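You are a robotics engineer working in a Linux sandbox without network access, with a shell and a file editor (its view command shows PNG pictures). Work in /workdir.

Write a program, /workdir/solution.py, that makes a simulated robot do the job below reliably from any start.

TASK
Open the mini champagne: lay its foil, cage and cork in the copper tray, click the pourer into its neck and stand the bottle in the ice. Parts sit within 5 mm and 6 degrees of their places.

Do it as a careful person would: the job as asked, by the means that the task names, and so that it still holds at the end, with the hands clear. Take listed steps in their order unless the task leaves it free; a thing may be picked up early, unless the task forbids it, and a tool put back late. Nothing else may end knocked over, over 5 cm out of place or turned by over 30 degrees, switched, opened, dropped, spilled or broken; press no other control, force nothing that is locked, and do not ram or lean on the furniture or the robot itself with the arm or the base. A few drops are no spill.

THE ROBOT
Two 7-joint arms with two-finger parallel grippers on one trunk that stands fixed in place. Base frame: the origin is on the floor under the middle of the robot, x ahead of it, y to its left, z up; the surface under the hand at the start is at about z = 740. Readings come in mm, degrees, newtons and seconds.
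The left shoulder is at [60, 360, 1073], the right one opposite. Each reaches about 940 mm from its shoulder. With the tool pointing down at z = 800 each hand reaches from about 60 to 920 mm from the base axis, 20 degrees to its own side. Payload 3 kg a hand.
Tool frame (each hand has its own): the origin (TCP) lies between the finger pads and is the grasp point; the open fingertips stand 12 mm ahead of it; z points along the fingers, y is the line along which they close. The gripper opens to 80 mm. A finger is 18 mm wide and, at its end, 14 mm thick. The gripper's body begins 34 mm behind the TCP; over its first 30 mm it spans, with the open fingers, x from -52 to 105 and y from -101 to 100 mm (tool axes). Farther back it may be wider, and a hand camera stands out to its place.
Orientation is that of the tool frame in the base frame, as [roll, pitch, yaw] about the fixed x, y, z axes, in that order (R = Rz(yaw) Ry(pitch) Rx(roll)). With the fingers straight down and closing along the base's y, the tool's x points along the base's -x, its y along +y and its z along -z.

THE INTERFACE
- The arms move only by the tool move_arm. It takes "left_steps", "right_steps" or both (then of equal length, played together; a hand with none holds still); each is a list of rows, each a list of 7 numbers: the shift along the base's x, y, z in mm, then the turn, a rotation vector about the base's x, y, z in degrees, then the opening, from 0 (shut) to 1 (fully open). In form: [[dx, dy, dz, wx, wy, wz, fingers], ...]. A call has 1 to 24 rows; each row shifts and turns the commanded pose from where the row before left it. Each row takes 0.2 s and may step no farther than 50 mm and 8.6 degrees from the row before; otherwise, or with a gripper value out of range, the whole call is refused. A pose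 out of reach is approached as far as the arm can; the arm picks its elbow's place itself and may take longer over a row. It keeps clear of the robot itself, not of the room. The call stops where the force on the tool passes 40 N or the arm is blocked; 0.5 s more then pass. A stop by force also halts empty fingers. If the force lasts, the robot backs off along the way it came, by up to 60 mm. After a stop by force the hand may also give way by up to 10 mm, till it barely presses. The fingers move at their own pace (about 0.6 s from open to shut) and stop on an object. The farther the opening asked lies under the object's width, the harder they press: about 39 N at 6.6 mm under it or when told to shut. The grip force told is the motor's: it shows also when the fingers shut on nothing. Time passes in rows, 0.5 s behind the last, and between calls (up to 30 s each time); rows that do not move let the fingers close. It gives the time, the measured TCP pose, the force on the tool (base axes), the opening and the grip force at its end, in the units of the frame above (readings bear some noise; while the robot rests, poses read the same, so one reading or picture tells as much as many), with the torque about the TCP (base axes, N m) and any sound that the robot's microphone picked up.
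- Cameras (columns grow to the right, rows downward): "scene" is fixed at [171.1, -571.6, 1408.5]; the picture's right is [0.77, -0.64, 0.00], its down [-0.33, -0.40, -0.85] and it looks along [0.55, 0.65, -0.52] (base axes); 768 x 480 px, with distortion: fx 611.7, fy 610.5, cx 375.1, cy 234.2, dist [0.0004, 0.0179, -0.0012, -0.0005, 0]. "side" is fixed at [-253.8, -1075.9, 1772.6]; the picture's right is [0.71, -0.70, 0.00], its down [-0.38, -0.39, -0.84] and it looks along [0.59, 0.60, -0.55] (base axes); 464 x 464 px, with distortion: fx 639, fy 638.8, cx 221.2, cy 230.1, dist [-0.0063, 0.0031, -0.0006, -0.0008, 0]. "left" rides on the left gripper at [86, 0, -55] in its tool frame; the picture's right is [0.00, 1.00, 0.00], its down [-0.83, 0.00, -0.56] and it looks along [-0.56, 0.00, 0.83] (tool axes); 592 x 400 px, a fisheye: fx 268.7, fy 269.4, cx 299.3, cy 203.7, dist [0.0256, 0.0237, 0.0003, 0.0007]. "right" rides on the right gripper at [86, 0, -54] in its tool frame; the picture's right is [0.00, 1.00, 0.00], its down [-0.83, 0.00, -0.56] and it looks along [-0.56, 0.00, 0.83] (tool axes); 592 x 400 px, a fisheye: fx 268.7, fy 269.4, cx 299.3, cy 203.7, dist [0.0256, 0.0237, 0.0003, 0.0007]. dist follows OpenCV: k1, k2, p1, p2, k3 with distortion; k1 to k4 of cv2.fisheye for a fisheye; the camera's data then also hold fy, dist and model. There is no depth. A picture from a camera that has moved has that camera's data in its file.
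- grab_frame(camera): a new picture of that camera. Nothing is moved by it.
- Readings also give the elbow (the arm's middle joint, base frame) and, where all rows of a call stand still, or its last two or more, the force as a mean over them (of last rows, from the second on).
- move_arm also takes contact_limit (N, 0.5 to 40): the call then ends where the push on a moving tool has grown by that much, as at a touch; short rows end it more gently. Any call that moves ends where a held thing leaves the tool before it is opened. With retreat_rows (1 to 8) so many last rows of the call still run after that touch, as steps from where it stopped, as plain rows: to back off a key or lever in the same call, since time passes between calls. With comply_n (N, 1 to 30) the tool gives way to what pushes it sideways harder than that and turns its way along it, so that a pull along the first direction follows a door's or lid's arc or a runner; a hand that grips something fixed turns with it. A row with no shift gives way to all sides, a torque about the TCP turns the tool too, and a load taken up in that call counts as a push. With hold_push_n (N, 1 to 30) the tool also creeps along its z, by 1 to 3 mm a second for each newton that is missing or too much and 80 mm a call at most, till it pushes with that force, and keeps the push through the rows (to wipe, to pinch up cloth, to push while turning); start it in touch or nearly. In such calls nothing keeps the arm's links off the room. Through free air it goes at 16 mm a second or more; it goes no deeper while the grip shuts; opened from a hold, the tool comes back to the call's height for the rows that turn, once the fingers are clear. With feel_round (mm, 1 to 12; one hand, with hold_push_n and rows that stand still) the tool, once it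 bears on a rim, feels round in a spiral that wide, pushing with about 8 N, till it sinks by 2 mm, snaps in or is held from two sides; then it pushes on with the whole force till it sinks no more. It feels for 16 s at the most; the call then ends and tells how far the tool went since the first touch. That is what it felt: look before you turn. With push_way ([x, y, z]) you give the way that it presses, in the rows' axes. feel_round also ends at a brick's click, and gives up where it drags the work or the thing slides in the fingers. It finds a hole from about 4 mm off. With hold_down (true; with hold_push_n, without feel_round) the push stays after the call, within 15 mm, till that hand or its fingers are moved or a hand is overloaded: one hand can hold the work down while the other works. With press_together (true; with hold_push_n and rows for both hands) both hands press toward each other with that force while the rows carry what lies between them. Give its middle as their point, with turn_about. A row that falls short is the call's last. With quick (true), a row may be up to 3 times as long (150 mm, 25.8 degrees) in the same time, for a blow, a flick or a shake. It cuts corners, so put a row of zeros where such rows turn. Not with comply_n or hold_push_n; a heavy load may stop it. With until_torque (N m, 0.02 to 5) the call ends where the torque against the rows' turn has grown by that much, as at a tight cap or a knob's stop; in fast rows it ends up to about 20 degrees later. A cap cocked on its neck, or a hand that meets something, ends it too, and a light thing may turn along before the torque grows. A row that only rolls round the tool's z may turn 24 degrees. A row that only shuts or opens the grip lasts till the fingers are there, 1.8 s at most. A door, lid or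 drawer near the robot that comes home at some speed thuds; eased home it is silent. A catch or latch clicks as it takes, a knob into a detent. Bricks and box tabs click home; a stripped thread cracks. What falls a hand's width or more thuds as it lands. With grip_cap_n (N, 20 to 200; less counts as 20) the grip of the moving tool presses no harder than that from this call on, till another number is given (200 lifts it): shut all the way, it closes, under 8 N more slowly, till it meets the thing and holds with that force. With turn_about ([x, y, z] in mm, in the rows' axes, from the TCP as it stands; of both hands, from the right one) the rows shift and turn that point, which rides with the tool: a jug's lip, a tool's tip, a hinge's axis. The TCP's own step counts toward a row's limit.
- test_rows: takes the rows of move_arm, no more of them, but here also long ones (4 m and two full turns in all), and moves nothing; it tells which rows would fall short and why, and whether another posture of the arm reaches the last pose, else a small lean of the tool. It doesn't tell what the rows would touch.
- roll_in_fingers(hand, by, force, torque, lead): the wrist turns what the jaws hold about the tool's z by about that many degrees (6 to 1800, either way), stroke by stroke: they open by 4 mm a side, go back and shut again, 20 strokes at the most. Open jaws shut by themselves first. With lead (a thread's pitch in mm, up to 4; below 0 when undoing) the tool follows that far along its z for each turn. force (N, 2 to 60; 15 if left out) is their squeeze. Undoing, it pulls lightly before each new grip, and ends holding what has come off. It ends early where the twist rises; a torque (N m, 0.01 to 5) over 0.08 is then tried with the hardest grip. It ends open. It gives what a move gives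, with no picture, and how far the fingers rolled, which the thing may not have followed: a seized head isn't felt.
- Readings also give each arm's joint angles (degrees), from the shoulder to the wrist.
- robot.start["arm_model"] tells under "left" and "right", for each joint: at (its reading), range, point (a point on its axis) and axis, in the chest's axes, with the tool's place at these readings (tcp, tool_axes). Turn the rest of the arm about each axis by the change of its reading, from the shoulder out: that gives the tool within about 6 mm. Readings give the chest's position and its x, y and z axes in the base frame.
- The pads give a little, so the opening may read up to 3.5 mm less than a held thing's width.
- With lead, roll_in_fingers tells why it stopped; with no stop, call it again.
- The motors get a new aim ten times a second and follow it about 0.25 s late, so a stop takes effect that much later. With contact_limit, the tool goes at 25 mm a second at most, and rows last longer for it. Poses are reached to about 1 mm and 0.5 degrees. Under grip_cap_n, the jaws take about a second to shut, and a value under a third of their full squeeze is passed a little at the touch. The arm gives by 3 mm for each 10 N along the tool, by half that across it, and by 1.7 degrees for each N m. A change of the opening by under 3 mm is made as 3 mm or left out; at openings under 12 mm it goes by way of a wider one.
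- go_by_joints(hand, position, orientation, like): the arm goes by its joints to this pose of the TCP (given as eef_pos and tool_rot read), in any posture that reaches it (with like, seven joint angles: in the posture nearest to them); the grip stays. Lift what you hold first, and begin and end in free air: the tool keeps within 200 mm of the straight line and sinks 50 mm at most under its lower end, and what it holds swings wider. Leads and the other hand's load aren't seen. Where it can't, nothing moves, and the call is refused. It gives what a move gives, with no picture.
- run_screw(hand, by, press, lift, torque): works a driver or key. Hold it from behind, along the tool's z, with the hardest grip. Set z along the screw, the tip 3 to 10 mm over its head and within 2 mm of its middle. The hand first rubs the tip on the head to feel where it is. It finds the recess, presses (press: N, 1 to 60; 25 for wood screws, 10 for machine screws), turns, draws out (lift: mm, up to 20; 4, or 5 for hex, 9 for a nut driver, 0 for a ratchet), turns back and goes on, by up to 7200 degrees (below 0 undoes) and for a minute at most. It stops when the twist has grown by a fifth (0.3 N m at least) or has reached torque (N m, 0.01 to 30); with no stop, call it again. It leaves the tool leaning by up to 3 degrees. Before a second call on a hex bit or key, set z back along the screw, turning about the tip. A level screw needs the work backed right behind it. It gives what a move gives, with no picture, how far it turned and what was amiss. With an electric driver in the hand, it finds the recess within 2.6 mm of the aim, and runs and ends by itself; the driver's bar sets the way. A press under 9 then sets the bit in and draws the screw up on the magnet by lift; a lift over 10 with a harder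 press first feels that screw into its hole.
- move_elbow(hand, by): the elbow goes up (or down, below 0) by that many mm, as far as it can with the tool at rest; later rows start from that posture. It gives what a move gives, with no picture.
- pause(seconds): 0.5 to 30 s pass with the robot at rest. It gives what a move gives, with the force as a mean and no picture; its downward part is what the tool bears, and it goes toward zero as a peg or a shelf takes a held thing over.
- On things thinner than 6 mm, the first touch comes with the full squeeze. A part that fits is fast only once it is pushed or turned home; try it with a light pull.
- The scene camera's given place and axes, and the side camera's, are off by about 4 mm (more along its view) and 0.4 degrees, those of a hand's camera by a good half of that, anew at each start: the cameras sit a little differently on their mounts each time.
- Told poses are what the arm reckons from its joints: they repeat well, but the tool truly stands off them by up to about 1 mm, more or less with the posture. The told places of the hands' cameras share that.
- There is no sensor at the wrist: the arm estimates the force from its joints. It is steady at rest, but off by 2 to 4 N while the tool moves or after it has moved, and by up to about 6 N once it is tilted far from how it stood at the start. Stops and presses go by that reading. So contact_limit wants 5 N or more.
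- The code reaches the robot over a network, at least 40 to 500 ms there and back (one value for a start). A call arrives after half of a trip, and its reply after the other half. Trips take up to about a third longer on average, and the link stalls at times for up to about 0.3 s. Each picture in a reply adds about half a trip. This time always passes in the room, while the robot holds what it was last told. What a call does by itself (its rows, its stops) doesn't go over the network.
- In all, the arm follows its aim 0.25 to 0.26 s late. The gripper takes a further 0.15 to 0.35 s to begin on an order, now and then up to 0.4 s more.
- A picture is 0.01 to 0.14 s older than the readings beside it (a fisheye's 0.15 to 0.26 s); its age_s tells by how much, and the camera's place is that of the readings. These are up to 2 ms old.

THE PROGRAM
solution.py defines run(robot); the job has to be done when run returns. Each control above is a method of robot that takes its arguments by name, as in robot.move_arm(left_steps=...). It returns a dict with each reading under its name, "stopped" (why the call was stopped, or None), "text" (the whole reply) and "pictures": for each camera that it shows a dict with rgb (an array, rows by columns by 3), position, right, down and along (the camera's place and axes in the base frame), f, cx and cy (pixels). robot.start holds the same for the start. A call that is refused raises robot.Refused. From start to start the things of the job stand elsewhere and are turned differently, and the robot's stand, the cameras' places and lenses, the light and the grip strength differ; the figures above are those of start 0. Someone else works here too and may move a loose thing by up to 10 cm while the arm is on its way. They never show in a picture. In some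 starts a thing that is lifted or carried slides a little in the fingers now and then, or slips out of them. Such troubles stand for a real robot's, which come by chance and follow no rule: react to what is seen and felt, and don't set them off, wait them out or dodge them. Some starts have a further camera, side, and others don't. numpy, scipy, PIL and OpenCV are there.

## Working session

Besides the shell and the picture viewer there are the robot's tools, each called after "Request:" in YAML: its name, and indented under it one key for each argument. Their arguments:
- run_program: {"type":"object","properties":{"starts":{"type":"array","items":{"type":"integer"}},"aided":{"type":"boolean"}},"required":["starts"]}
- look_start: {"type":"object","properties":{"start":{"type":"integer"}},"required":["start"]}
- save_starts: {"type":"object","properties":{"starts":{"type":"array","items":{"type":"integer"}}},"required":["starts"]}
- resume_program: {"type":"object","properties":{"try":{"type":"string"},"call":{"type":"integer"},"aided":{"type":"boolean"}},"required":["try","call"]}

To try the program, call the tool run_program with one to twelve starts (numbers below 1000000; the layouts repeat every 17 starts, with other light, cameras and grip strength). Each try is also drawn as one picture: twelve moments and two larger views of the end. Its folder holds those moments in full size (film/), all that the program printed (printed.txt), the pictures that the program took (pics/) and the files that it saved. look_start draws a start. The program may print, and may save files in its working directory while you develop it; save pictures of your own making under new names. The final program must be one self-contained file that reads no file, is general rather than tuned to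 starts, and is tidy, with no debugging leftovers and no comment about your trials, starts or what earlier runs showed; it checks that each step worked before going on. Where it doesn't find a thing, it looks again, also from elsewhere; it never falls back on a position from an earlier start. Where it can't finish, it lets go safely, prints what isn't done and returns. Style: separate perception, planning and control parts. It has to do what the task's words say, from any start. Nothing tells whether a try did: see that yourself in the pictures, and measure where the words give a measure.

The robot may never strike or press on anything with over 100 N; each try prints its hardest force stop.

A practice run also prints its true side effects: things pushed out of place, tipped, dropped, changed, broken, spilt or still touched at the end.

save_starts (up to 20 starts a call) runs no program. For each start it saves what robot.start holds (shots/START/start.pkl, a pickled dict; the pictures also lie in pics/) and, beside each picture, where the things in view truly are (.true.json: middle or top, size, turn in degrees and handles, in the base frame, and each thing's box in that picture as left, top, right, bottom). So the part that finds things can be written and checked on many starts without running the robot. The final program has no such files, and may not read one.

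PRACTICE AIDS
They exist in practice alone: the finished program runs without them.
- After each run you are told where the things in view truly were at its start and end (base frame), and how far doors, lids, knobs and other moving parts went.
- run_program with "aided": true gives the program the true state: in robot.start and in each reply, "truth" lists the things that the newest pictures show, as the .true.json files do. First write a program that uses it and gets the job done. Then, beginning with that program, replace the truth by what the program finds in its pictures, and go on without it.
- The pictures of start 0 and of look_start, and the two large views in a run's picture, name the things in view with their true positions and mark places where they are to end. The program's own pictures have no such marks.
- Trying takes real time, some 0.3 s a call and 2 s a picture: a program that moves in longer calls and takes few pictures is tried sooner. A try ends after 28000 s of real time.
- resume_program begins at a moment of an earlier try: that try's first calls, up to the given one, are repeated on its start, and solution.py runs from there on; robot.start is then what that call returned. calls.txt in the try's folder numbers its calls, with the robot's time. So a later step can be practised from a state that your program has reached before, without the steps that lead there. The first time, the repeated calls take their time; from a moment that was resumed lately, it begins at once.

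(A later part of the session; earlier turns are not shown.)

```bash
cd /workdir; ls; wc -l src/*.py dev/*.py
```

```text
dev
mont.py
pics
runs
shots
solution.py
src
start0
tools_list.py
view
   123 src/a_base.py
   177 src/b_kit.py
   515 src/c_see.py
   502 src/d_plan.py
    50 dev/camlib.py
     8 dev/cmp.py
    40 dev/col.py
     9 dev/f1.py
    40 dev/f2.py
    15 dev/fing.py
    53 dev/fit0.py
    17 dev/hand.py
     9 dev/k1.py
    27 dev/k2.py
    26 dev/kin.py
    15 dev/lay.py
    12 dev/leaf.py
    10 dev/leaf2.py
    26 dev/lib.py
    12 dev/mount.py
     7 dev/p1.py
    22 dev/p2.py
    17 dev/p3.py
    12 dev/p4.py
    21 dev/p5.py
    18 dev/p6.py
    19 dev/prof.py
    48 dev/q1.py
    25 dev/reach.py
    21 dev/room.py
    13 dev/x1.py
    20 dev/x2.py
    25 dev/x3.py
    22 dev/x4.py
    15 dev/x5.py
     9 dev/x6.py
    35 dev/x7.py
    18 dev/x8.py
    37 dev/x9.py
    41 dev/xlib.py
  2131 total
```

```bash
cd /workdir; cat src/a_base.py src/b_kit.py
```

```text
"""Opens a mini champagne: foil, cage and cork go to their places in the tray, the pourer is
clicked into the neck, and the bottle is stood in the ice.

Lengths are in mm, angles in degrees, forces in newtons; places are in the robot's base frame.
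"""
from copy import copy
from dataclasses import dataclass, replace
from functools import cache

import cv2
import numpy as np
from scipy.ndimage import binary_closing, distance_transform_edt, gaussian_filter1d
from scipy.spatial.transform import Rotation

# ======================================================================================
# Geometry
# ======================================================================================

EX, EY, UP = np.eye(3)


def unit(v):
    return v / np.maximum(np.linalg.norm(v, axis=-1, keepdims=True), 1e-9)


def wrap(angle):
    return (angle + 180) % 360 - 180


def turn(vector):
    """Rotation matrices of rotation vectors."""
    vector = np.asarray(vector, float)
    flat = Rotation.from_rotvec(vector.reshape(-1, 3), degrees=True).as_matrix()
    return flat.reshape(vector.shape + (3,))


def turn_of(matrix):
    """Rotation vectors of rotation matrices."""
    return Rotation.from_matrix(matrix.reshape(-1, 3, 3)).as_rotvec(degrees=True).reshape(matrix.shape[:-1])


def about(axis, angle):
    return turn(np.multiply.outer(angle, axis))


def bearing(v):
    return np.degrees(np.arctan2(v[..., 1], v[..., 0]))


def towards(angle):
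    return about(UP, angle)[..., 0]


def angle_between(a, b):
    return np.degrees(np.arccos(np.clip(np.sum(a * b, -1), -1, 1)))


def level_distance(a, b):
    return np.linalg.norm((np.asarray(a) - b)[..., :2], axis=-1)


def lattice(*axes):
    """All combinations of the values given for each axis, one to a row."""
    return np.stack(np.meshgrid(*axes, indexing='ij'), -1).reshape(-1, len(axes)).astype(float)


class Pose:
    """A place with axes (the columns of `axes`), or a stack of them."""

    def __init__(self, at=(0, 0, 0), axes=np.eye(3)):
        at, axes = np.asarray(at, float), np.asarray(axes, float)
        stack = np.broadcast_shapes(at.shape[:-1], axes.shape[:-2])
        self.at = np.broadcast_to(at, stack + (3,))
        self.axes = np.broadcast_to(axes, stack + (3, 3))

    def __getitem__(self, index):
        return Pose(self.at[index], self.axes[index])

    def __len__(self):
        return len(self.at)

    def __matmul__(self, other):
        return Pose(self.at + (self.axes @ other.at[..., None])[..., 0], self.axes @ other.axes)

    def inverse(self):
        back = np.swapaxes(self.axes, -1, -2)
        return Pose(-(back @ self.at[..., None])[..., 0], back)

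    def shifted(self, by):
        return Pose(self.at + by, self.axes)

    def place(self, points):
        """Rows of local points in the outer frame."""
        return points @ np.swapaxes(self.axes, -1, -2) + self.at[..., None, :]

    def local(self, points):
        """Outer points in this (single) pose's frame."""
        return (points - self.at) @ self.axes

    def step_to(self, goal):
        """The shift and the rotation vector that lead to `goal`."""
        return goal.at - self.at, turn_of(goal.axes @ np.swapaxes(self.axes, -1, -2))

    def near(self, other, shift, angle):
        return all(np.linalg.norm(step) < limit for step, limit in zip(self.step_to(other), (shift, angle)))

    def flat(self):
        return Pose(self.at.reshape(-1, 3), self.axes.reshape(-1, 3, 3))

    @property
    def z(self):
        return self.axes[..., 2]

    @property
    def yaw(self):
        return bearing(self.axes[..., 0])


def join(poses):
    """One stack of all these poses and stacks."""
    stacks = [pose.flat() for pose in poses]
    return Pose(np.concatenate([s.at for s in stacks]), np.concatenate([s.axes for s in stacks]))

# ======================================================================================
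# Shapes of the kit and of the hand
# ======================================================================================

TABLE = 740.0


class Solid:
    """A slab with rounded corners: a box, cylinder, ring or ball, as its measures say."""

    def __init__(self, pose, half, corner=0.0, wall=0.0, pad=0.0):
        self.pose, self.half, self.corner, self.wall, self.pad = pose, np.asarray(half, float), corner, wall, pad

    def moved(self, pose):
        return Solid(pose @ self.pose, self.half, self.corner, self.wall, self.pad)

    def bounds(self):
        extent = np.abs(self.pose.axes) @ self.half + self.pad
        return self.pose.at - extent, self.pose.at + extent

    def distance(self, points):
        out = np.abs(self.pose.local(points)) - self.half
        x, y, z = out[..., 0] + self.corner, out[..., 1] + self.corner, out[..., 2]
        side = np.hypot(np.maximum(x, 0), np.maximum(y, 0)) + np.minimum(np.maximum(x, y), 0) - self.corner
        if self.wall:
            side = np.maximum(side, -side - self.wall)
        return np.hypot(np.maximum(side, 0), np.maximum(z, 0)) + np.minimum(np.maximum(side, z), 0) - self.pad

    def entry(self, eye, rays):
        """How far each ray from `eye` goes before it meets the solid's outer surface."""
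        eye, rays, half = self.pose.local(eye), rays @ self.pose.axes + 1e-9, self.half + self.pad
        ends = np.stack([(-half - eye) / rays, (half - eye) / rays])
        near, far = ends.min(0).max(-1), ends.max(0).min(-1)
        if self.corner + self.pad == half[0]:
            curved = np.array([1, 1, self.pad > 0])
            a, b = (rays * rays) @ curved, (rays * eye) @ curved
            root = np.sqrt(np.maximum(b * b - a * ((eye * eye) @ curved - half[0] ** 2), 0))
            near, far = np.maximum(near, (-b - root) / a), np.minimum(far, (-b + root) / a)
        return np.where((near < far) & (near > 0), near, np.inf)

    def skin(self, spacing):
        """Points on the surface of a box or cylinder."""
        points = lattice(*[np.linspace(-h, h, int(np.ceil(2 * h / spacing)) + 1) for h in self.half])
        points = points[np.any(np.abs(points) > self.half - 1e-6, axis=1)]
        if self.corner:
            points[:, :2] *= (self.corner / np.maximum(level_distance(points, 0), self.corner))[:, None]
        return self.pose.place(points)


def box(low, high):
    low, high = np.array(low, float), np.array(high, float)
    return Solid(Pose((low + high) / 2), (high - low) / 2)


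def drum(radius, low, high, wall=0.0, x=0.0):
    return Solid(Pose((x, 0, (low + high) / 2)), (radius, radius, (high - low) / 2), radius, wall)


def ball(centre, radius):
    return Solid(Pose(centre), (0, 0, 0), pad=radius)


class Round:
    """A turned shape. Its profile runs from the foot up: (height, radius, paint from there on)."""

    def __init__(self, name, profile):
        self.name = name
        self.heights, self.radii = np.array([row[:2] for row in profile], float).T
        self.paints = [row[2] for row in profile]
        self.length, self.radius = self.heights[-1], self.radii.max()
        bands = zip(self.heights, self.heights[1:], self.radii, self.radii[1:])
        self.solids = [drum(max(r0, r1), h0, h1) for h0, h1, r0, r1 in bands if h1 > h0]

    def radius_at(self, height):
        return np.interp(height, self.heights, self.radii)

    def middle(self, pose):
        return pose.at + pose.z * self.length / 2

    def rise(self, axis):
        """How high the foot's centre is when the shape rests with its axis along `axis`."""
        up = np.asarray(axis)[..., 2:]
        return np.max(self.radii * np.sqrt(np.maximum(1 - up * up, 0)) - self.heights * up, axis=-1)

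    def resting(self, middle, axes, ground):
        """The pose with these axes and its middle over `middle` that rests on the ground."""
        at = middle - axes[..., 2] * self.length / 2
        return Pose(at * (1, 1, 0) + np.multiply.outer(ground + self.rise(axes[..., 2]), UP), axes)


BOTTLE = Round('bottle', [(0, 28, 'glass'), (95, 28, 'glass'), (105, 26.5, 'glass'), (122, 21.5, 'dark'),
                          (132, 18.5, 'gold'), (150, 15, 'gold'), (173, 13, 'glass'), (181, 13.5, 'glass'),
                          (186, 13.5, 'glass'), (190, 12.5, 'glass')])
FOIL = Round('foil', [(0, 17.7, 'red'), (3, 17.7, 'gold'), (40, 17.7, 'gold'), (42.5, 15.5, 'gold')])
CAGE = Round('cage', [(0, 15.5, None), (26, 15.5, 'gold'), (35, 15.5, 'gold')])
CORK = Round('cork', [(0, 8.7, 'cork'), (16, 8.7, 'cork'), (16, 13, 'cork'), (31, 13, 'cork'), (34, 11, 'cork')])
POURER = Round('pourer', [(0, 8.2, 'dark'), (18, 8.2, 'dark'), (18, 13.5, 'copper'), (35, 13.5, 'copper'),
                          (40, 7.5, 'copper'), (57, 6.5, 'copper'), (68, 8, 'copper')])
STAND = Round('stand', [(0, 22, 'cork'), (21, 22, 'cork')])


class Tray:
    """The tray with its ice bucket; x runs from the bucket to the flat part."""
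    name = 'tray'
    half, corner, rim, floor = np.array([130.0, 75.0]), 20.0, 18.0, 4.0
    bucket_x, bucket_radius, bucket_top = -55.0, 62.0, 96.0
    ice, well_radius, well_floor = 88.0, 30.0, 16.0
    solids = [Solid(Pose((0, 0, rim / 2)), (*half, rim / 2), corner, wall=8),
              Solid(Pose((0, 0, 0)), (*half, floor / 2), corner),
              drum(bucket_radius, 0, bucket_top, wall=bucket_radius - well_radius, x=bucket_x)]


class Leaflet:
    """The board with the instructions; it leans back, towards its +y, from its lower edge."""
    name = 'leaflet'
    half_width, slope = 210.0, about(EX, -30) @ UP
    solids = [Solid(Pose(153 * slope + 6 * EY, about(EX, -30)), (half_width, 8, 153)), box((-half_width, 0, 0), (half_width, 193, 12))]


TRAY, LEAFLET = Tray(), Leaflet()
HEAD_DOWN = about(EX, 180)

# How high each part sits on its base, and where the leaflet puts each thing in the tray.
SEATS = {(FOIL, BOTTLE): 170, (CAGE, BOTTLE): 175, (CORK, BOTTLE): 174, (POURER, BOTTLE): 172, (POURER, STAND): 3}
IN_TRAY = {FOIL: Pose((40, 35, TRAY.floor)), CAGE: Pose((95, 25, TRAY.floor)),
           CORK: Pose((65, -35, TRAY.floor + CORK.length), HEAD_DOWN),
           BOTTLE: Pose((TRAY.bucket_x, 0, TRAY.well_floor))}

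LABEL_BEARING, LABEL_SPAN, LABEL_HEIGHTS = -90.0, 150.0, (32, 44, 56, 68)


@cache
def dressed(base, parts):
    """The outer shape of a thing with these parts on it."""
    if not parts:
        return base
    layers = [(base, 0)] + [(part, SEATS[part, base]) for part in parts]
    bands = [(h0 + seat, h1 + seat, r0, r1, paint) for shape, seat in layers
             for h0, h1, r0, r1, paint in zip(shape.heights, shape.heights[1:], shape.radii, shape.radii[1:], shape.paints)
             if h1 > h0 and paint]
    levels, profile = np.unique([band[:2] for band in bands]), []
    for span in zip(levels, levels[1:]):
        radii, paint = max(((np.interp(span, band[:2], band[2:4]), band[4]) for band in bands if band[0] < np.mean(span) < band[1]),
                           key=lambda layer: layer[0].sum())
        if profile and abs(profile[-1][1] - radii[0]) < 0.01:
            profile.pop()
        elif profile and profile[-1][1] < radii[0]:
            profile[-1] = (*profile[-1][:2], paint)
        profile += [(span[0], radii[0], paint), (span[1], radii[1], paint)]
    return Round(base.name, profile)


FULL_OPENING = 80.0
CAMERA = Pose((86, 0, -55), about(EY, -34))
HAND_BODY = [box((-17, -101, -52), (17, 101, -34)), box((-25, -101, -72), (25, 101, -52)),
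             box((-32, -101, -110), (32, 101, -72)), box((-28, -95, -150), (28, 95, -110)),
             box((-52, -16, -81), (-25, 16, -45)), drum(44, -207, -108),
             Solid(Pose((91, 0, -67), CAMERA.axes), (14, 13, 14)),
             Solid(Pose((55, 0, -85), about(EY, -24)), (28, 5, 5))]


def fingers(width):
    return [box(*np.sort([(-9, side * (width / 2 + gap), z0), (9, side * (width / 2 + thick), z1)], axis=0))
            for side in (1, -1) for gap, thick, z0, z1 in ((0, 15, -12, 12), (6, 26, -34, -12))]


def hand_solids(tool, width):
    return [solid.moved(tool) for solid in HAND_BODY + fingers(width)]


def hand_frame(heading, tilt):
    """Tool axes that point down, tilted about the closing line towards `heading`.

    The camera is on the side away from `heading`: underneath for a positive tilt.
    """
    return about(UP, heading) @ about(EY, -np.asarray(tilt, float)) @ np.diag([-1.0, 1.0, -1.0])
```

```bash
cd /workdir; cat src/d_plan.py
```

```text
# ======================================================================================
# Planning
# ======================================================================================

LEAST_GAP = 2.5         # between the hand and anything that it is not to touch
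ROOMY_GAP = 14.0        # more room than this gains nothing
FAR = 35.0              # distances are not worked out beyond this
ROW_SHIFT, ROW_TURN = 35.0, 7.0
SPINS = Pose(axes=about(UP, HEADINGS))


class NoWay(Exception):
    """No motion was found that is in reach and clear of everything."""


class Arm:
    """Kinematics of one arm, for stacks of joint angles."""

    def __init__(self, start, side):
        model = start['arm_model'][side]
        chest = Pose(start['chest position'], np.array(start['chest axes']).T)
        self.side = side
        self.zero = np.array(model['at'])
        self.low, self.high = np.array(model['range']).T
        self.points = chest.place(np.array(model['point']))
        self.axes = unit(np.array(model['axis']) @ chest.axes.T)
        self.tool = chest @ Pose(model['tcp'], Rotation.from_matrix(np.array(model['tool_axes']).T).as_matrix())
        self.shoulder = self.points[0]
        self.inward = -np.sign(self.shoulder[1])
        self.cross = np.cross(np.eye(3), self.axes[:, None])
        # The left elbow is carried well inside its shoulder: lamps and walls stand close on that side.
        self.swing = 130.0 if side == 'left' else 0.0

    def forward(self, joints):
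        """The tool's pose, and a point and the axis of each joint."""
        angle = np.radians(joints - self.zero)[..., None, None]
        spins = np.eye(3) + np.sin(angle) * self.cross + (1 - np.cos(angle)) * (self.cross @ self.cross)
        shifts = self.points - (spins @ self.points[..., None])[..., 0]
        rot, at = np.eye(3), np.zeros(3)
        points, axes = [], []
        for i in range(7):
            at, rot = at + (rot @ shifts[..., i, :, None])[..., 0], rot @ spins[..., i, :, :]
            points.append(at + rot @ self.points[i])
            axes.append(rot @ self.axes[i])
        return Pose(at, rot) @ self.tool, np.stack(points, -2), np.stack(axes, -2)

    def approach(self, joints, goal, rounds, swing=None):
        """Joint angles that put the tool at `goal`, and by how far they miss it."""
        for _ in range(rounds):
            tool, points, axes = self.forward(joints)
            miss = np.concatenate([goal.at - tool.at, 3.5 * turn_of(goal.axes @ np.swapaxes(tool.axes, -1, -2))], -1)
            slopes = np.concatenate([np.cross(axes, tool.at[..., None, :] - points), 200 * axes], -1)
            inverse = slopes @ np.linalg.inv(np.swapaxes(slopes, -1, -2) @ slopes + 30 * np.eye(6))
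            step = (inverse @ miss[..., None])[..., 0]
            if swing is not None:
                inward = self.inward * unit(np.cross(UP, points[..., 5, :] - self.shoulder))
                elbow = points[..., 3, :] - self.shoulder
                pull = np.sum(np.cross(axes, elbow[..., None, :]) * inward[..., None, :], -1) * (np.arange(7) < 3)
                pull = pull - (inverse @ (np.swapaxes(slopes, -1, -2) @ pull[..., None]))[..., 0]
                lack = swing - np.sum(elbow * inward, -1)
                step = step + pull * (lack / (np.sum(pull * pull, -1) + 5000))[..., None]
            step = np.degrees(step)
            joints = joints + step * 20 / np.maximum(np.abs(step).max(-1, keepdims=True), 20)
            joints = np.clip(joints, self.low, self.high)
        return joints, np.linalg.norm(miss, axis=-1)

    def solve(self, goals):
        """A natural posture for each goal, and its strain (infinite if out of reach)."""
        joints = np.tile([self.swing / 3, 30, -self.swing / 3, 100, 0, 60, 0.0], (len(goals), 1))
        now = self.forward(joints[0])[0]
        swing = wrap(bearing(goals.at - 200 * goals.z - self.shoulder) - bearing(now.at - self.shoulder))
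        joints[:, 0] += swing * self.axes[0, 2]
        now, _, axes = self.forward(joints)
        middle = (self.low[6] + self.high[6]) / 2
        roll = np.sum(turn_of(goals.axes @ np.swapaxes(now.axes, -1, -2)) * axes[:, 6], -1)
        joints[:, 6] = middle + 0.8 * wrap(roll - middle)
        joints, _ = self.approach(joints, goals, 22, self.swing)
        joints, miss = self.approach(joints, goals, 4)
        return joints, np.where(miss < 1, self.strain(joints), np.inf)

    def track(self, joints, path):
        """The postures that rows along `path` lead to, and the worst strain among them."""
        postures, worst = [], 0.0
        for goal in path:
            reached, miss = self.approach(joints, goal, 4)
            worst = max(worst, self.strain(reached))
            if miss > 1.5 or np.abs(reached - joints).max() > 25 or worst == np.inf:
                return None, np.inf
            postures.append(joints := reached)
        return np.array(postures), worst

    def strain(self, joints):
        """Zero for an easy posture; grows near the joints' ends and at full stretch."""
        low, high = self.low.copy(), self.high.copy()
        low[3], high[5] = 28.0, 150.0
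        room = np.minimum(joints - low, high - joints)
        return np.where(room.min(-1) < 7, np.inf, np.sum(np.maximum(1 - room / 28, 0) ** 2, -1))

    def links(self, joints):
        """Balls that cover the arm from the elbow to the wrist: centres and radii."""
        tool, points, axes = self.forward(joints)
        elbow, wrist, along, across = points[..., 3, :], points[..., 5, :], axes[..., 4, :], axes[..., 5, :]
        back = along * np.sign(np.sum(along * (elbow - wrist), -1, keepdims=True))
        balls = [(elbow + 58 * axes[..., 3, :], 60), (elbow - 58 * axes[..., 3, :], 60),
                 (points[..., 2, :] * 0.8 + self.shoulder * 0.2, 65), (wrist + 300 * back, 65), (wrist + 215 * back, 62),
                 (wrist + 150 * back - 70 * across, 45), (wrist + 80 * back - 80 * across, 45),
                 (wrist - 70 * across, 60), (wrist, 58), (tool.at - 215 * tool.z, 52)]
        return np.stack([centre for centre, _ in balls], -2), np.array([radius for _, radius in balls], float)

    def solids(self, joints, width):
        centres, radii = self.links(joints)
        return hand_solids(self.forward(joints)[0], width) + [ball(*pair) for pair in zip(centres, radii)]


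def clearance(solids, tools, skin, floor=TABLE - 1.5):
    """The least distance from the solids and the table to points that ride with each of the tool poses."""
    points = tools.place(skin)
    low, high = points.min(1), points.max(1)
    least = np.minimum(low[:, 2] - floor, FAR)
    for solid in solids:
        bottom, top = solid.bounds()
        near = (np.maximum(low - top, bottom - high).max(1) < least) & (least > 0)
        if near.any():
            least[near] = np.minimum(least[near], solid.distance(points[near]).min(1))
    return least


BODY_SKIN = np.concatenate([solid.skin(9 if solid.bounds()[1][2] > -60 else 15) for solid in HAND_BODY])
BODY_SKIN = BODY_SKIN[np.min([solid.distance(BODY_SKIN) for solid in HAND_BODY], axis=0) > -0.5]
FINGER_ROOM = 5.0       # fingers need less room than the rest: they work next to things


@cache
def finger_skin(width):
    return np.concatenate([solid.skin(9) for solid in fingers(width)])


def hand_gap(solids, tools, width):
    """How much room the hand has at each of these poses."""
    if len(tools) > 200:
        return np.concatenate([hand_gap(solids, tools[i:i + 200], width) for i in range(0, len(tools), 200)])
    finger_gap = clearance(solids, tools, finger_skin(width))
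    return np.minimum(clearance(solids, tools, BODY_SKIN), finger_gap + FINGER_ROOM * (finger_gap >= LEAST_GAP))


def crowding(gap):
    return np.where(gap < LEAST_GAP, np.inf, 2 * np.maximum(1 - gap / ROOMY_GAP, 0) ** 2)


def sweep(a, b, long_way=False, shift=ROW_SHIFT):
    """Poses from a to b that turn about the vertical and tilt about the closing line."""
    spin = wrap(bearing(b.axes[:, 1]) - bearing(a.axes[:, 1]))
    spin -= 360 * np.sign(spin) * long_way
    rest = turn_of((about(UP, spin) @ a.axes).T @ b.axes)
    rows = max(np.linalg.norm(b.at - a.at) / shift, (abs(spin) + np.linalg.norm(rest)) / ROW_TURN)
    if rows < 1e-4:
        return []
    share = np.linspace(0, 1, int(np.ceil(rows)) + 1)[1:]
    return list(Pose(a.at + np.outer(share, b.at - a.at), about(UP, share * spin) @ a.axes @ turn(np.outer(share, rest))))


def at_least(pose, height):
    return pose.shifted(UP * max(height - pose.at[2], 0))


def backed(tool, by):
    return tool.shifted(-by * tool.z)


@dataclass(frozen=True)
class Grip:
    """How a thing is taken and carried."""
    spots: tuple        # height on its axis and offset of the TCP towards the hand, the best first
    opening: float
    squeeze: float
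    lift: float         # how far it is raised before it is carried off
    standoff: float = 50.0
    tilts: tuple = tuple(range(-180, 180, 15))

    def width(self, shape, held):
        return 2 * shape.radius_at(held.inverse().at[2] + np.linspace(-7, 7, 8)).max()

    def holds(self, shape):
        """The poses that the thing may have in the tool's frame, and the cost of each."""
        poses, costs = [], []
        for rank, (height, offset) in enumerate(self.spots):
            for tilt in self.tilts:
                grasp = Pose((-offset * np.sign(tilt), 0, height), hand_frame(0, tilt))
                pads = grasp.place(finger_skin(self.width(shape, grasp.inverse())))
                if (tilt % 180 or not offset) and min(solid.distance(pads).min() for solid in shape.solids) > -1:
                    poses.append(grasp.inverse())
                    costs.append(0.1 * rank)
        return join(poses), np.array(costs)


GENTLE, FIRM = 20, 200
GRIPS = {FOIL: Grip(((33, 0), (28, 0)), 52, GENTLE, 58), CAGE: Grip(((29, 0), (30, 4)), 47, GENTLE, 50),
         CORK: Grip(((26, 0), (26, 4), (2, 0), (2, 6)), 42, FIRM, 40), POURER: Grip(((38, 0), (28, 3)), 43, FIRM, 40),
         BOTTLE: Grip(((176, 0),), 54, FIRM, 10, standoff=70)}
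BODY_GRIP = Grip(((83, 3),), FULL_OPENING, FIRM, 5, standoff=90, tilts=(-90,))


@dataclass
class Load:
    """A thing in the hand."""
    shape: Round
    held: Pose      # in the tool's frame
    grip: Grip

    def gap(self, solids, tools):
        heights = np.linspace(0, self.shape.length, 3 + int(self.shape.length // 12))
        rings = np.concatenate([RING[::5] * self.shape.radius_at(h) + UP * h for h in heights])
        return clearance(solids, tools, self.held.place(rings), floor=TABLE - ROOMY_GAP)


@dataclass
class Goal:
    """The poses at which a thing may be put, in the frame of the thing `anchor` (or of the robot)."""
    places: Pose
    costs: np.ndarray   # for each place, and for each of SPINS by which the thing is turned off it
    rise: float         # from how far above it the thing is lowered
    anchor: object = None


@dataclass
class Transfer:
    """How a thing is taken for the way to a goal."""
    load: Load
    goal: Goal
    pick: Pose
    posture: np.ndarray     # of the arm as it waits and looks before the pick
    cost: float


class Planner:
    """Finds motions for one arm among the given solids."""

    def __init__(self, arm, solids, frames=None):
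        self.arm, self.solids, self.frames = arm, solids, frames or {}

    def among(self, shape, pose):
        return Planner(self.arm, self.solids + [solid.moved(pose) for solid in shape.solids], self.frames)

    def places(self, goal):
        return self.frames.get(goal.anchor, Pose()) @ goal.places

    def arm_gap(self, postures):
        centres, radii = self.arm.links(postures)
        gaps = [centres[..., 2] - TABLE] + [solid.distance(centres) for solid in self.solids]
        return (np.min(gaps, axis=0) - radii).min(-1)

    def outreach(self, postures):
        """How far the arm stands out beyond its shoulder's side of the robot."""
        centres, radii = self.arm.links(postures)
        return np.max((self.arm.shoulder[1] - centres[..., 1]) * self.arm.inward + radii, -1)

    def rate(self, tools, width):
        """The cost of each tool pose, and a posture for it."""
        cost, postures = np.full(len(tools), np.inf), np.zeros((len(tools), 7))
        free = np.linalg.norm(backed(tools, 207).at - self.arm.shoulder, axis=1) < 820
        if free.any():
            cost[free] = crowding(hand_gap(self.solids, tools[free], width))
        free = np.isfinite(cost)
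        if free.any():
            postures[free], strain = self.arm.solve(tools[free])
            cost[free] += strain + crowding(self.arm_gap(postures[free]) / 2)
            if self.arm.swing:
                cost[free] += crowding((90 - self.outreach(postures[free])) / 3)
        return cost, postures

    def follow(self, joints, path, width, load=None, spare=0.0):
        """The cost of a path from this posture, and the posture at its end."""
        if not path:
            return 0.0, joints
        postures, cost = self.arm.track(joints, path)
        if postures is None:
            return np.inf, None
        tools = join(path)
        gap = min(hand_gap(self.solids, tools, width).min(), self.arm_gap(postures).min() / 2)
        if load:
            gap = min(gap, load.gap(self.solids, tools).min())
        if self.arm.swing:
            gap = min(gap, (max(90, self.outreach(joints) + 10) - self.outreach(postures).max()) / 3 + spare)
        return cost + crowding(gap - spare), postures[-1]

    def route(self, joints, start, goal, width, load=None):
        """The lowest good way through the air: its cost, its poses and the posture at its end."""
        best = np.inf, None, None
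        spin = wrap(bearing(goal.axes[:, 1]) - bearing(start.axes[:, 1]))
        low, high = sorted((start.at[2], goal.at[2]))
        for long_way in (False, True)[:1 + (abs(spin) > 50)]:
            for height in (low, (low + high) / 2, high, high + 40, high + 100, high + 170):
                a, b = at_least(start, height), at_least(goal, height)
                path = sweep(start, a) + sweep(a, b, long_way) + sweep(b, goal)
                cost, posture = self.follow(joints, path, width, load, spare=1.5)
                cost += (height - low) / 400 + long_way * 0.3
                if cost < best[0]:
                    best = cost, path, posture
                if best[0] < (height - low) / 400 + 0.5:
                    return best
        return best

    def swing_clear(self, joints, goal, width):
        """Whether the arm can go straight by its joints from one posture to the other."""
        steps = max(int(np.abs(goal - joints).max() / 4), 2)
        postures = np.linspace(joints, goal, steps + 1)
        tools = self.arm.forward(postures)[0]
        straight = np.linspace(tools.at[0], tools.at[-1], steps + 1)
        gaps = np.minimum(hand_gap(self.solids, tools, width), self.arm_gap(postures))
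        wide = self.arm.swing and self.outreach(postures).max() > max(90, self.outreach(joints) + 3)
        return (gaps.min() >= 30 and not wide and np.linalg.norm(tools.at - straight, axis=1).max() < 160
                and tools.at[:, 2].min() > straight[:, 2].min() - 35)

    def journey(self, joints, posture, width):
        """How an empty hand gets into a posture: legs that are lists of poses, or postures to swing to."""
        start, goal = self.arm.forward(joints)[0], self.arm.forward(posture)[0]
        cost, path, reached = self.route(joints, start, goal, width)
        if cost < 2.5 and np.abs(reached - posture).max() < 20:
            return [path]
        for height in TABLE + np.array([0, 160, 220, 280, 340, 400]):
            a, b = at_least(start, height), at_least(goal, height)
            rise_cost, first = self.follow(joints, sweep(start, a), width)
            sink_cost, last = self.follow(posture, sweep(goal, b), width)
            if rise_cost + sink_cost == np.inf:
                continue
            halfway = Pose((a.at + b.at) / 2 + 30 * UP, self.arm.forward((first + last) / 2)[0].axes)
            for stops in ([last], [self.arm.approach((first + last) / 2, halfway, 10)[0], last]):
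                if all(self.swing_clear(a, b, width) for a, b in zip([first] + stops, stops)):
                    return [sweep(start, a), *stops, sweep(b, goal)]
        if path is None:
            raise NoWay(f'the {self.arm.side} arm has no clear way')
        return [path]

    def stations(self, things, held, width):
        """Tool poses, costs and postures for each pose of a thing, each of SPINS about its axis and each hold."""
        tools = things[:, None, None] @ SPINS[:, None] @ held.inverse()
        slant = np.abs(tools.axes[..., 2, 1])
        level = (slant < slant.min(1, keepdims=True) + 0.02) & (tools.z[..., 2] < 0.05)
        costs, postures = np.full(level.shape, np.inf), np.zeros(level.shape + (7,))
        costs[level], postures[level] = self.rate(tools[level], width)
        return tools, costs + 0.5 * (1 + tools.z[..., 2]), postures

    def placings(self, held, goal, width):
        """As `stations`, at a goal. It costs more where the camera would not see the place from above it."""
        tools, costs, _ = self.stations(self.places(goal), held, width)
        foot = (CAMERA.inverse() @ held).at - goal.rise * (tools.axes @ CAMERA.axes)[..., 2, :]
        return tools, costs + 1.5 * (angle_between(unit(foot), UP) > 42)

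    def onward(self, shape, grip, things, goal):
        """For each pose of a thing and each of SPINS: the cost of bringing it from there to the goal."""
        held, hold_costs = grip.holds(shape)
        placing = self.placings(held, goal, grip.opening)[1]
        count = len(HEADINGS)
        after = np.array([np.min(placing + np.roll(goal.costs, spin, 1)[..., None], (0, 1)) for spin in range(count)]) + hold_costs
        usable = np.isfinite(after).any(0)
        if not usable.any():
            return np.full((len(things), count), np.inf)
        picking = self.stations(things, held[usable], grip.opening)[1]
        return np.array([np.min(np.roll(picking, -spin, 1) + after[:, usable], (1, 2)) for spin in range(count)]).T

    def carriage(self, joints, start, place, load, rise):
        """The cost of carrying a load to a place and leaving it there, and the way to above that place."""
        width, above = load.grip.opening, place.shifted(rise * UP)
        cost, path, joints = self.route(joints, start, above, width, load)
        for leg in (sweep(above, place), sweep(place, backed(place, load.grip.standoff))):
            if cost < np.inf:
                more, joints = self.follow(joints, leg, width)
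                cost = max(cost, more)
        return cost, path

    def transfer(self, shape, pose, grip, goal):
        """The best way to take a thing for this goal, or None."""
        held, hold_costs = grip.holds(shape)
        near = self.among(shape, pose)
        picks, pick_costs, postures = (a[0] for a in near.stations(pose[None], held, grip.opening))
        usable = np.flatnonzero(np.isfinite(pick_costs).any(0))
        if not len(usable):
            return None
        places, place_costs = self.placings(held[usable], goal, grip.opening)
        spin, hold = np.nonzero(np.isfinite(pick_costs))
        site, end_spin, end_hold = np.nonzero(np.isfinite(place_costs))
        i, j = np.nonzero(hold[:, None] == usable[end_hold])
        picks, places = picks[spin, hold], places[site, end_spin, end_hold]
        turning = angle_between(picks.axes[i, :, 1], places.axes[j, :, 1]) / 400
        costs = (pick_costs[spin, hold] + hold_costs[hold])[i] + place_costs[site, end_spin, end_hold][j] + turning
        costs += goal.costs[site[j], end_spin[j] - spin[i]]
        best, tried = None, {}
        for k in np.argsort(costs)[:np.isfinite(costs).sum()]:
            if sum(tried.values()) >= 60 or (best and (costs[k] > best.cost - 0.3 or sum(tried.values()) >= 16)):
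                break
            ends = ('pick', i[k]), ('place', j[k])
            if any(tried.get(end, 0) >= 2 for end in ends):
                continue
            tried.update({end: tried.get(end, 0) + 1 for end in ends})
            pick, posture, load = picks[i[k]], postures[spin[i[k]], hold[i[k]]], Load(shape, held[hold[i[k]]], grip)
            lifted = pick.shifted(grip.lift * UP)
            reach_cost, waiting = near.follow(posture, sweep(pick, backed(pick, grip.standoff), shift=17), grip.opening)
            lift_cost, raised = self.follow(posture, sweep(pick, lifted), grip.opening)
            if reach_cost + lift_cost < np.inf:
                cost = costs[k] + max(reach_cost, lift_cost, self.carriage(raised, lifted, places[j[k]], load, goal.rise)[0]) / 2
                if cost < (best.cost if best else np.inf):
                    best = Transfer(replace(load, held=pick.inverse() @ pose), goal, pick, waiting, cost)
        return best

    def delivery(self, joints, tool, load, goal):
        """Where the held thing is to go, in the goal's frame, and the way to above there."""
        places, costs = (a[..., 0] if isinstance(a, np.ndarray) else a[:, :, 0] for a in self.placings(load.held[None], goal, load.grip.opening))
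        costs = costs + goal.costs + angle_between(tool.axes[:, 1], places.axes[..., 1]) / 400
        best = np.inf, None, None
        for site, spin in np.argwhere(np.isfinite(costs))[np.argsort(costs[np.isfinite(costs)])][:14]:
            if costs[site, spin] < best[0] - 0.3:
                cost, path = self.carriage(joints, tool, places[site, spin], load, goal.rise)
                best = min(best, (costs[site, spin] + cost / 2, goal.places[site] @ SPINS[spin], path), key=lambda way: way[0])
        if best[0] == np.inf:
            raise NoWay(f'there is no clear way to put down the {load.shape.name}')
        return best[1:]

    def lookout(self, target, distance, used):
        """A posture from which the camera sees the target, away from the camera places already used."""
        headings, tilts = lattice(HEADINGS[::2], (-10, -35, -60)).T
        axes = hand_frame(headings, tilts) @ CAMERA.axes
        cameras = Pose(target - distance * axes[..., 2], axes)
        costs, postures = self.rate(cameras @ CAMERA.inverse(), FULL_OPENING)
        for solid in self.solids:
            costs += 3 * np.array([solid.entry(camera.at, camera.z) < distance - 30 for camera in cameras])
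        for eye in used:
            costs += 2 * ramp(np.linalg.norm(cameras.at - eye, axis=1), distance / 2, 0)
        costs += (1 + cameras.z[:, 2]) * 2
        if costs.min() == np.inf:
            raise NoWay('there is no place to look from')
        return postures[costs.argmin()]


def spread_out(costs, count, apart):
    """The indices of the cheapest points of AREA that lie at least `apart` from each other."""
    costs, chosen = costs.copy(), []
    while len(chosen) < count and costs.min() < np.inf:
        chosen.append(costs.argmin())
        costs[level_distance(AREA, AREA[chosen[-1]]) < apart] = np.inf
    return np.array(chosen, int)


def shortfall(value, wanted, scale):
    return np.maximum((wanted - value) / scale, 0) ** 2


def free_spin(places, costs, rise, anchor=None):
    return Goal(places, np.zeros((len(places), len(HEADINGS))) + np.reshape(costs, (-1, 1)), rise, anchor)


def work_goal(scene, shoulder):
    """Where the bottle may be opened: in easy reach of the arm at `shoulder`, and out of that arm's ways."""
    reach = level_distance(AREA, shoulder)
    costs = shortfall(-reach, -690, 60) + shortfall(reach, 520, 60) + level_distance(AREA, scene.pose(BOTTLE).at) / 400
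    for site in [scene.pose(POURER).at] + [(scene.pose(TRAY) @ place).at for place in IN_TRAY.values()]:
        way = (site - shoulder) * (1, 1, 0)
        nearest = shoulder + np.outer(np.clip((AREA - shoulder) @ way / (way @ way), 0, 1), way)
        aside = level_distance(AREA, nearest) * np.sign(np.cross(way, AREA - shoulder)[:, 2])
        costs += shortfall(aside, 180, 60)
    room = scene.room(BOTTLE)
    costs += np.where(room < 45, np.inf, shortfall(room, 70, 30))
    spots = spread_out(costs, 16, 25)
    return free_spin(Pose(AREA[spots]), costs[spots], BODY_GRIP.lift)


def staging_spots(scene, thing, shoulder, others):
    """Free spots of the table at which a thing may be set down to be taken in another way."""
    reach, room = level_distance(AREA, shoulder), scene.room(thing)
    costs = shortfall(-reach, -640, 60) + shortfall(reach, 500, 60) + level_distance(AREA, scene.pose(thing).at) / 500
    costs += np.where(room < 50, np.inf, shortfall(room, 110, 40))
    costs += shortfall(np.min([solid.distance(AREA + 60 * UP) for solid in others], axis=0), 150, 50)
    return AREA[spread_out(costs, 3, 70)]


def tray_goal(thing, keep_yaw):
    rise = TRAY.bucket_top - TRAY.well_floor + 14 if thing is BOTTLE else 28
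    costs = np.where(HEADINGS == 0, 0, np.inf if keep_yaw else 0)[None]
    return Goal(IN_TRAY[thing][None], costs, rise, TRAY)


NECK_GOAL = free_spin(Pose(UP * SEATS[POURER, BOTTLE])[None], 0, 30, BOTTLE)


def plan_transfer(planner, shape, pose, grip, goal, spots):
    """The next move that brings a thing towards its goal: directly, or by standing or laying it on the table first."""
    best = planner.transfer(shape, pose, grip, goal)
    for spot in spots if best is None else ():
        upright = planner.places(goal).axes[0]
        standing = shape.resting(spot, upright[None], TABLE)
        later = Goal(standing, planner.onward(shape, grip, standing, goal), 10 if shape.name == BOTTLE.name else 25)
        if abs(pose.z @ upright[:, 2]) < 0.7 or pose.z @ upright[:, 2] < 0:
            headings, leans = lattice(HEADINGS, (8, 16)).T
            leaning = shape.resting(spot, about(UP, headings) @ about(EY, leans) @ upright, TABLE)
            later = free_spin(join([standing, leaning]), later.costs.min() + np.append(0, leans / 8), 25)
        if shape is POURER:
            later = goal
        elif best := planner.transfer(shape, pose, grip, later):
            break
        lying = shape.resting(spot, about(UP, HEADINGS) @ about(EY, 90), TABLE)
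        if best := planner.transfer(shape, pose, grip, free_spin(lying, planner.onward(shape, grip, lying, later).min(1), 25)):
            break
    return best
```

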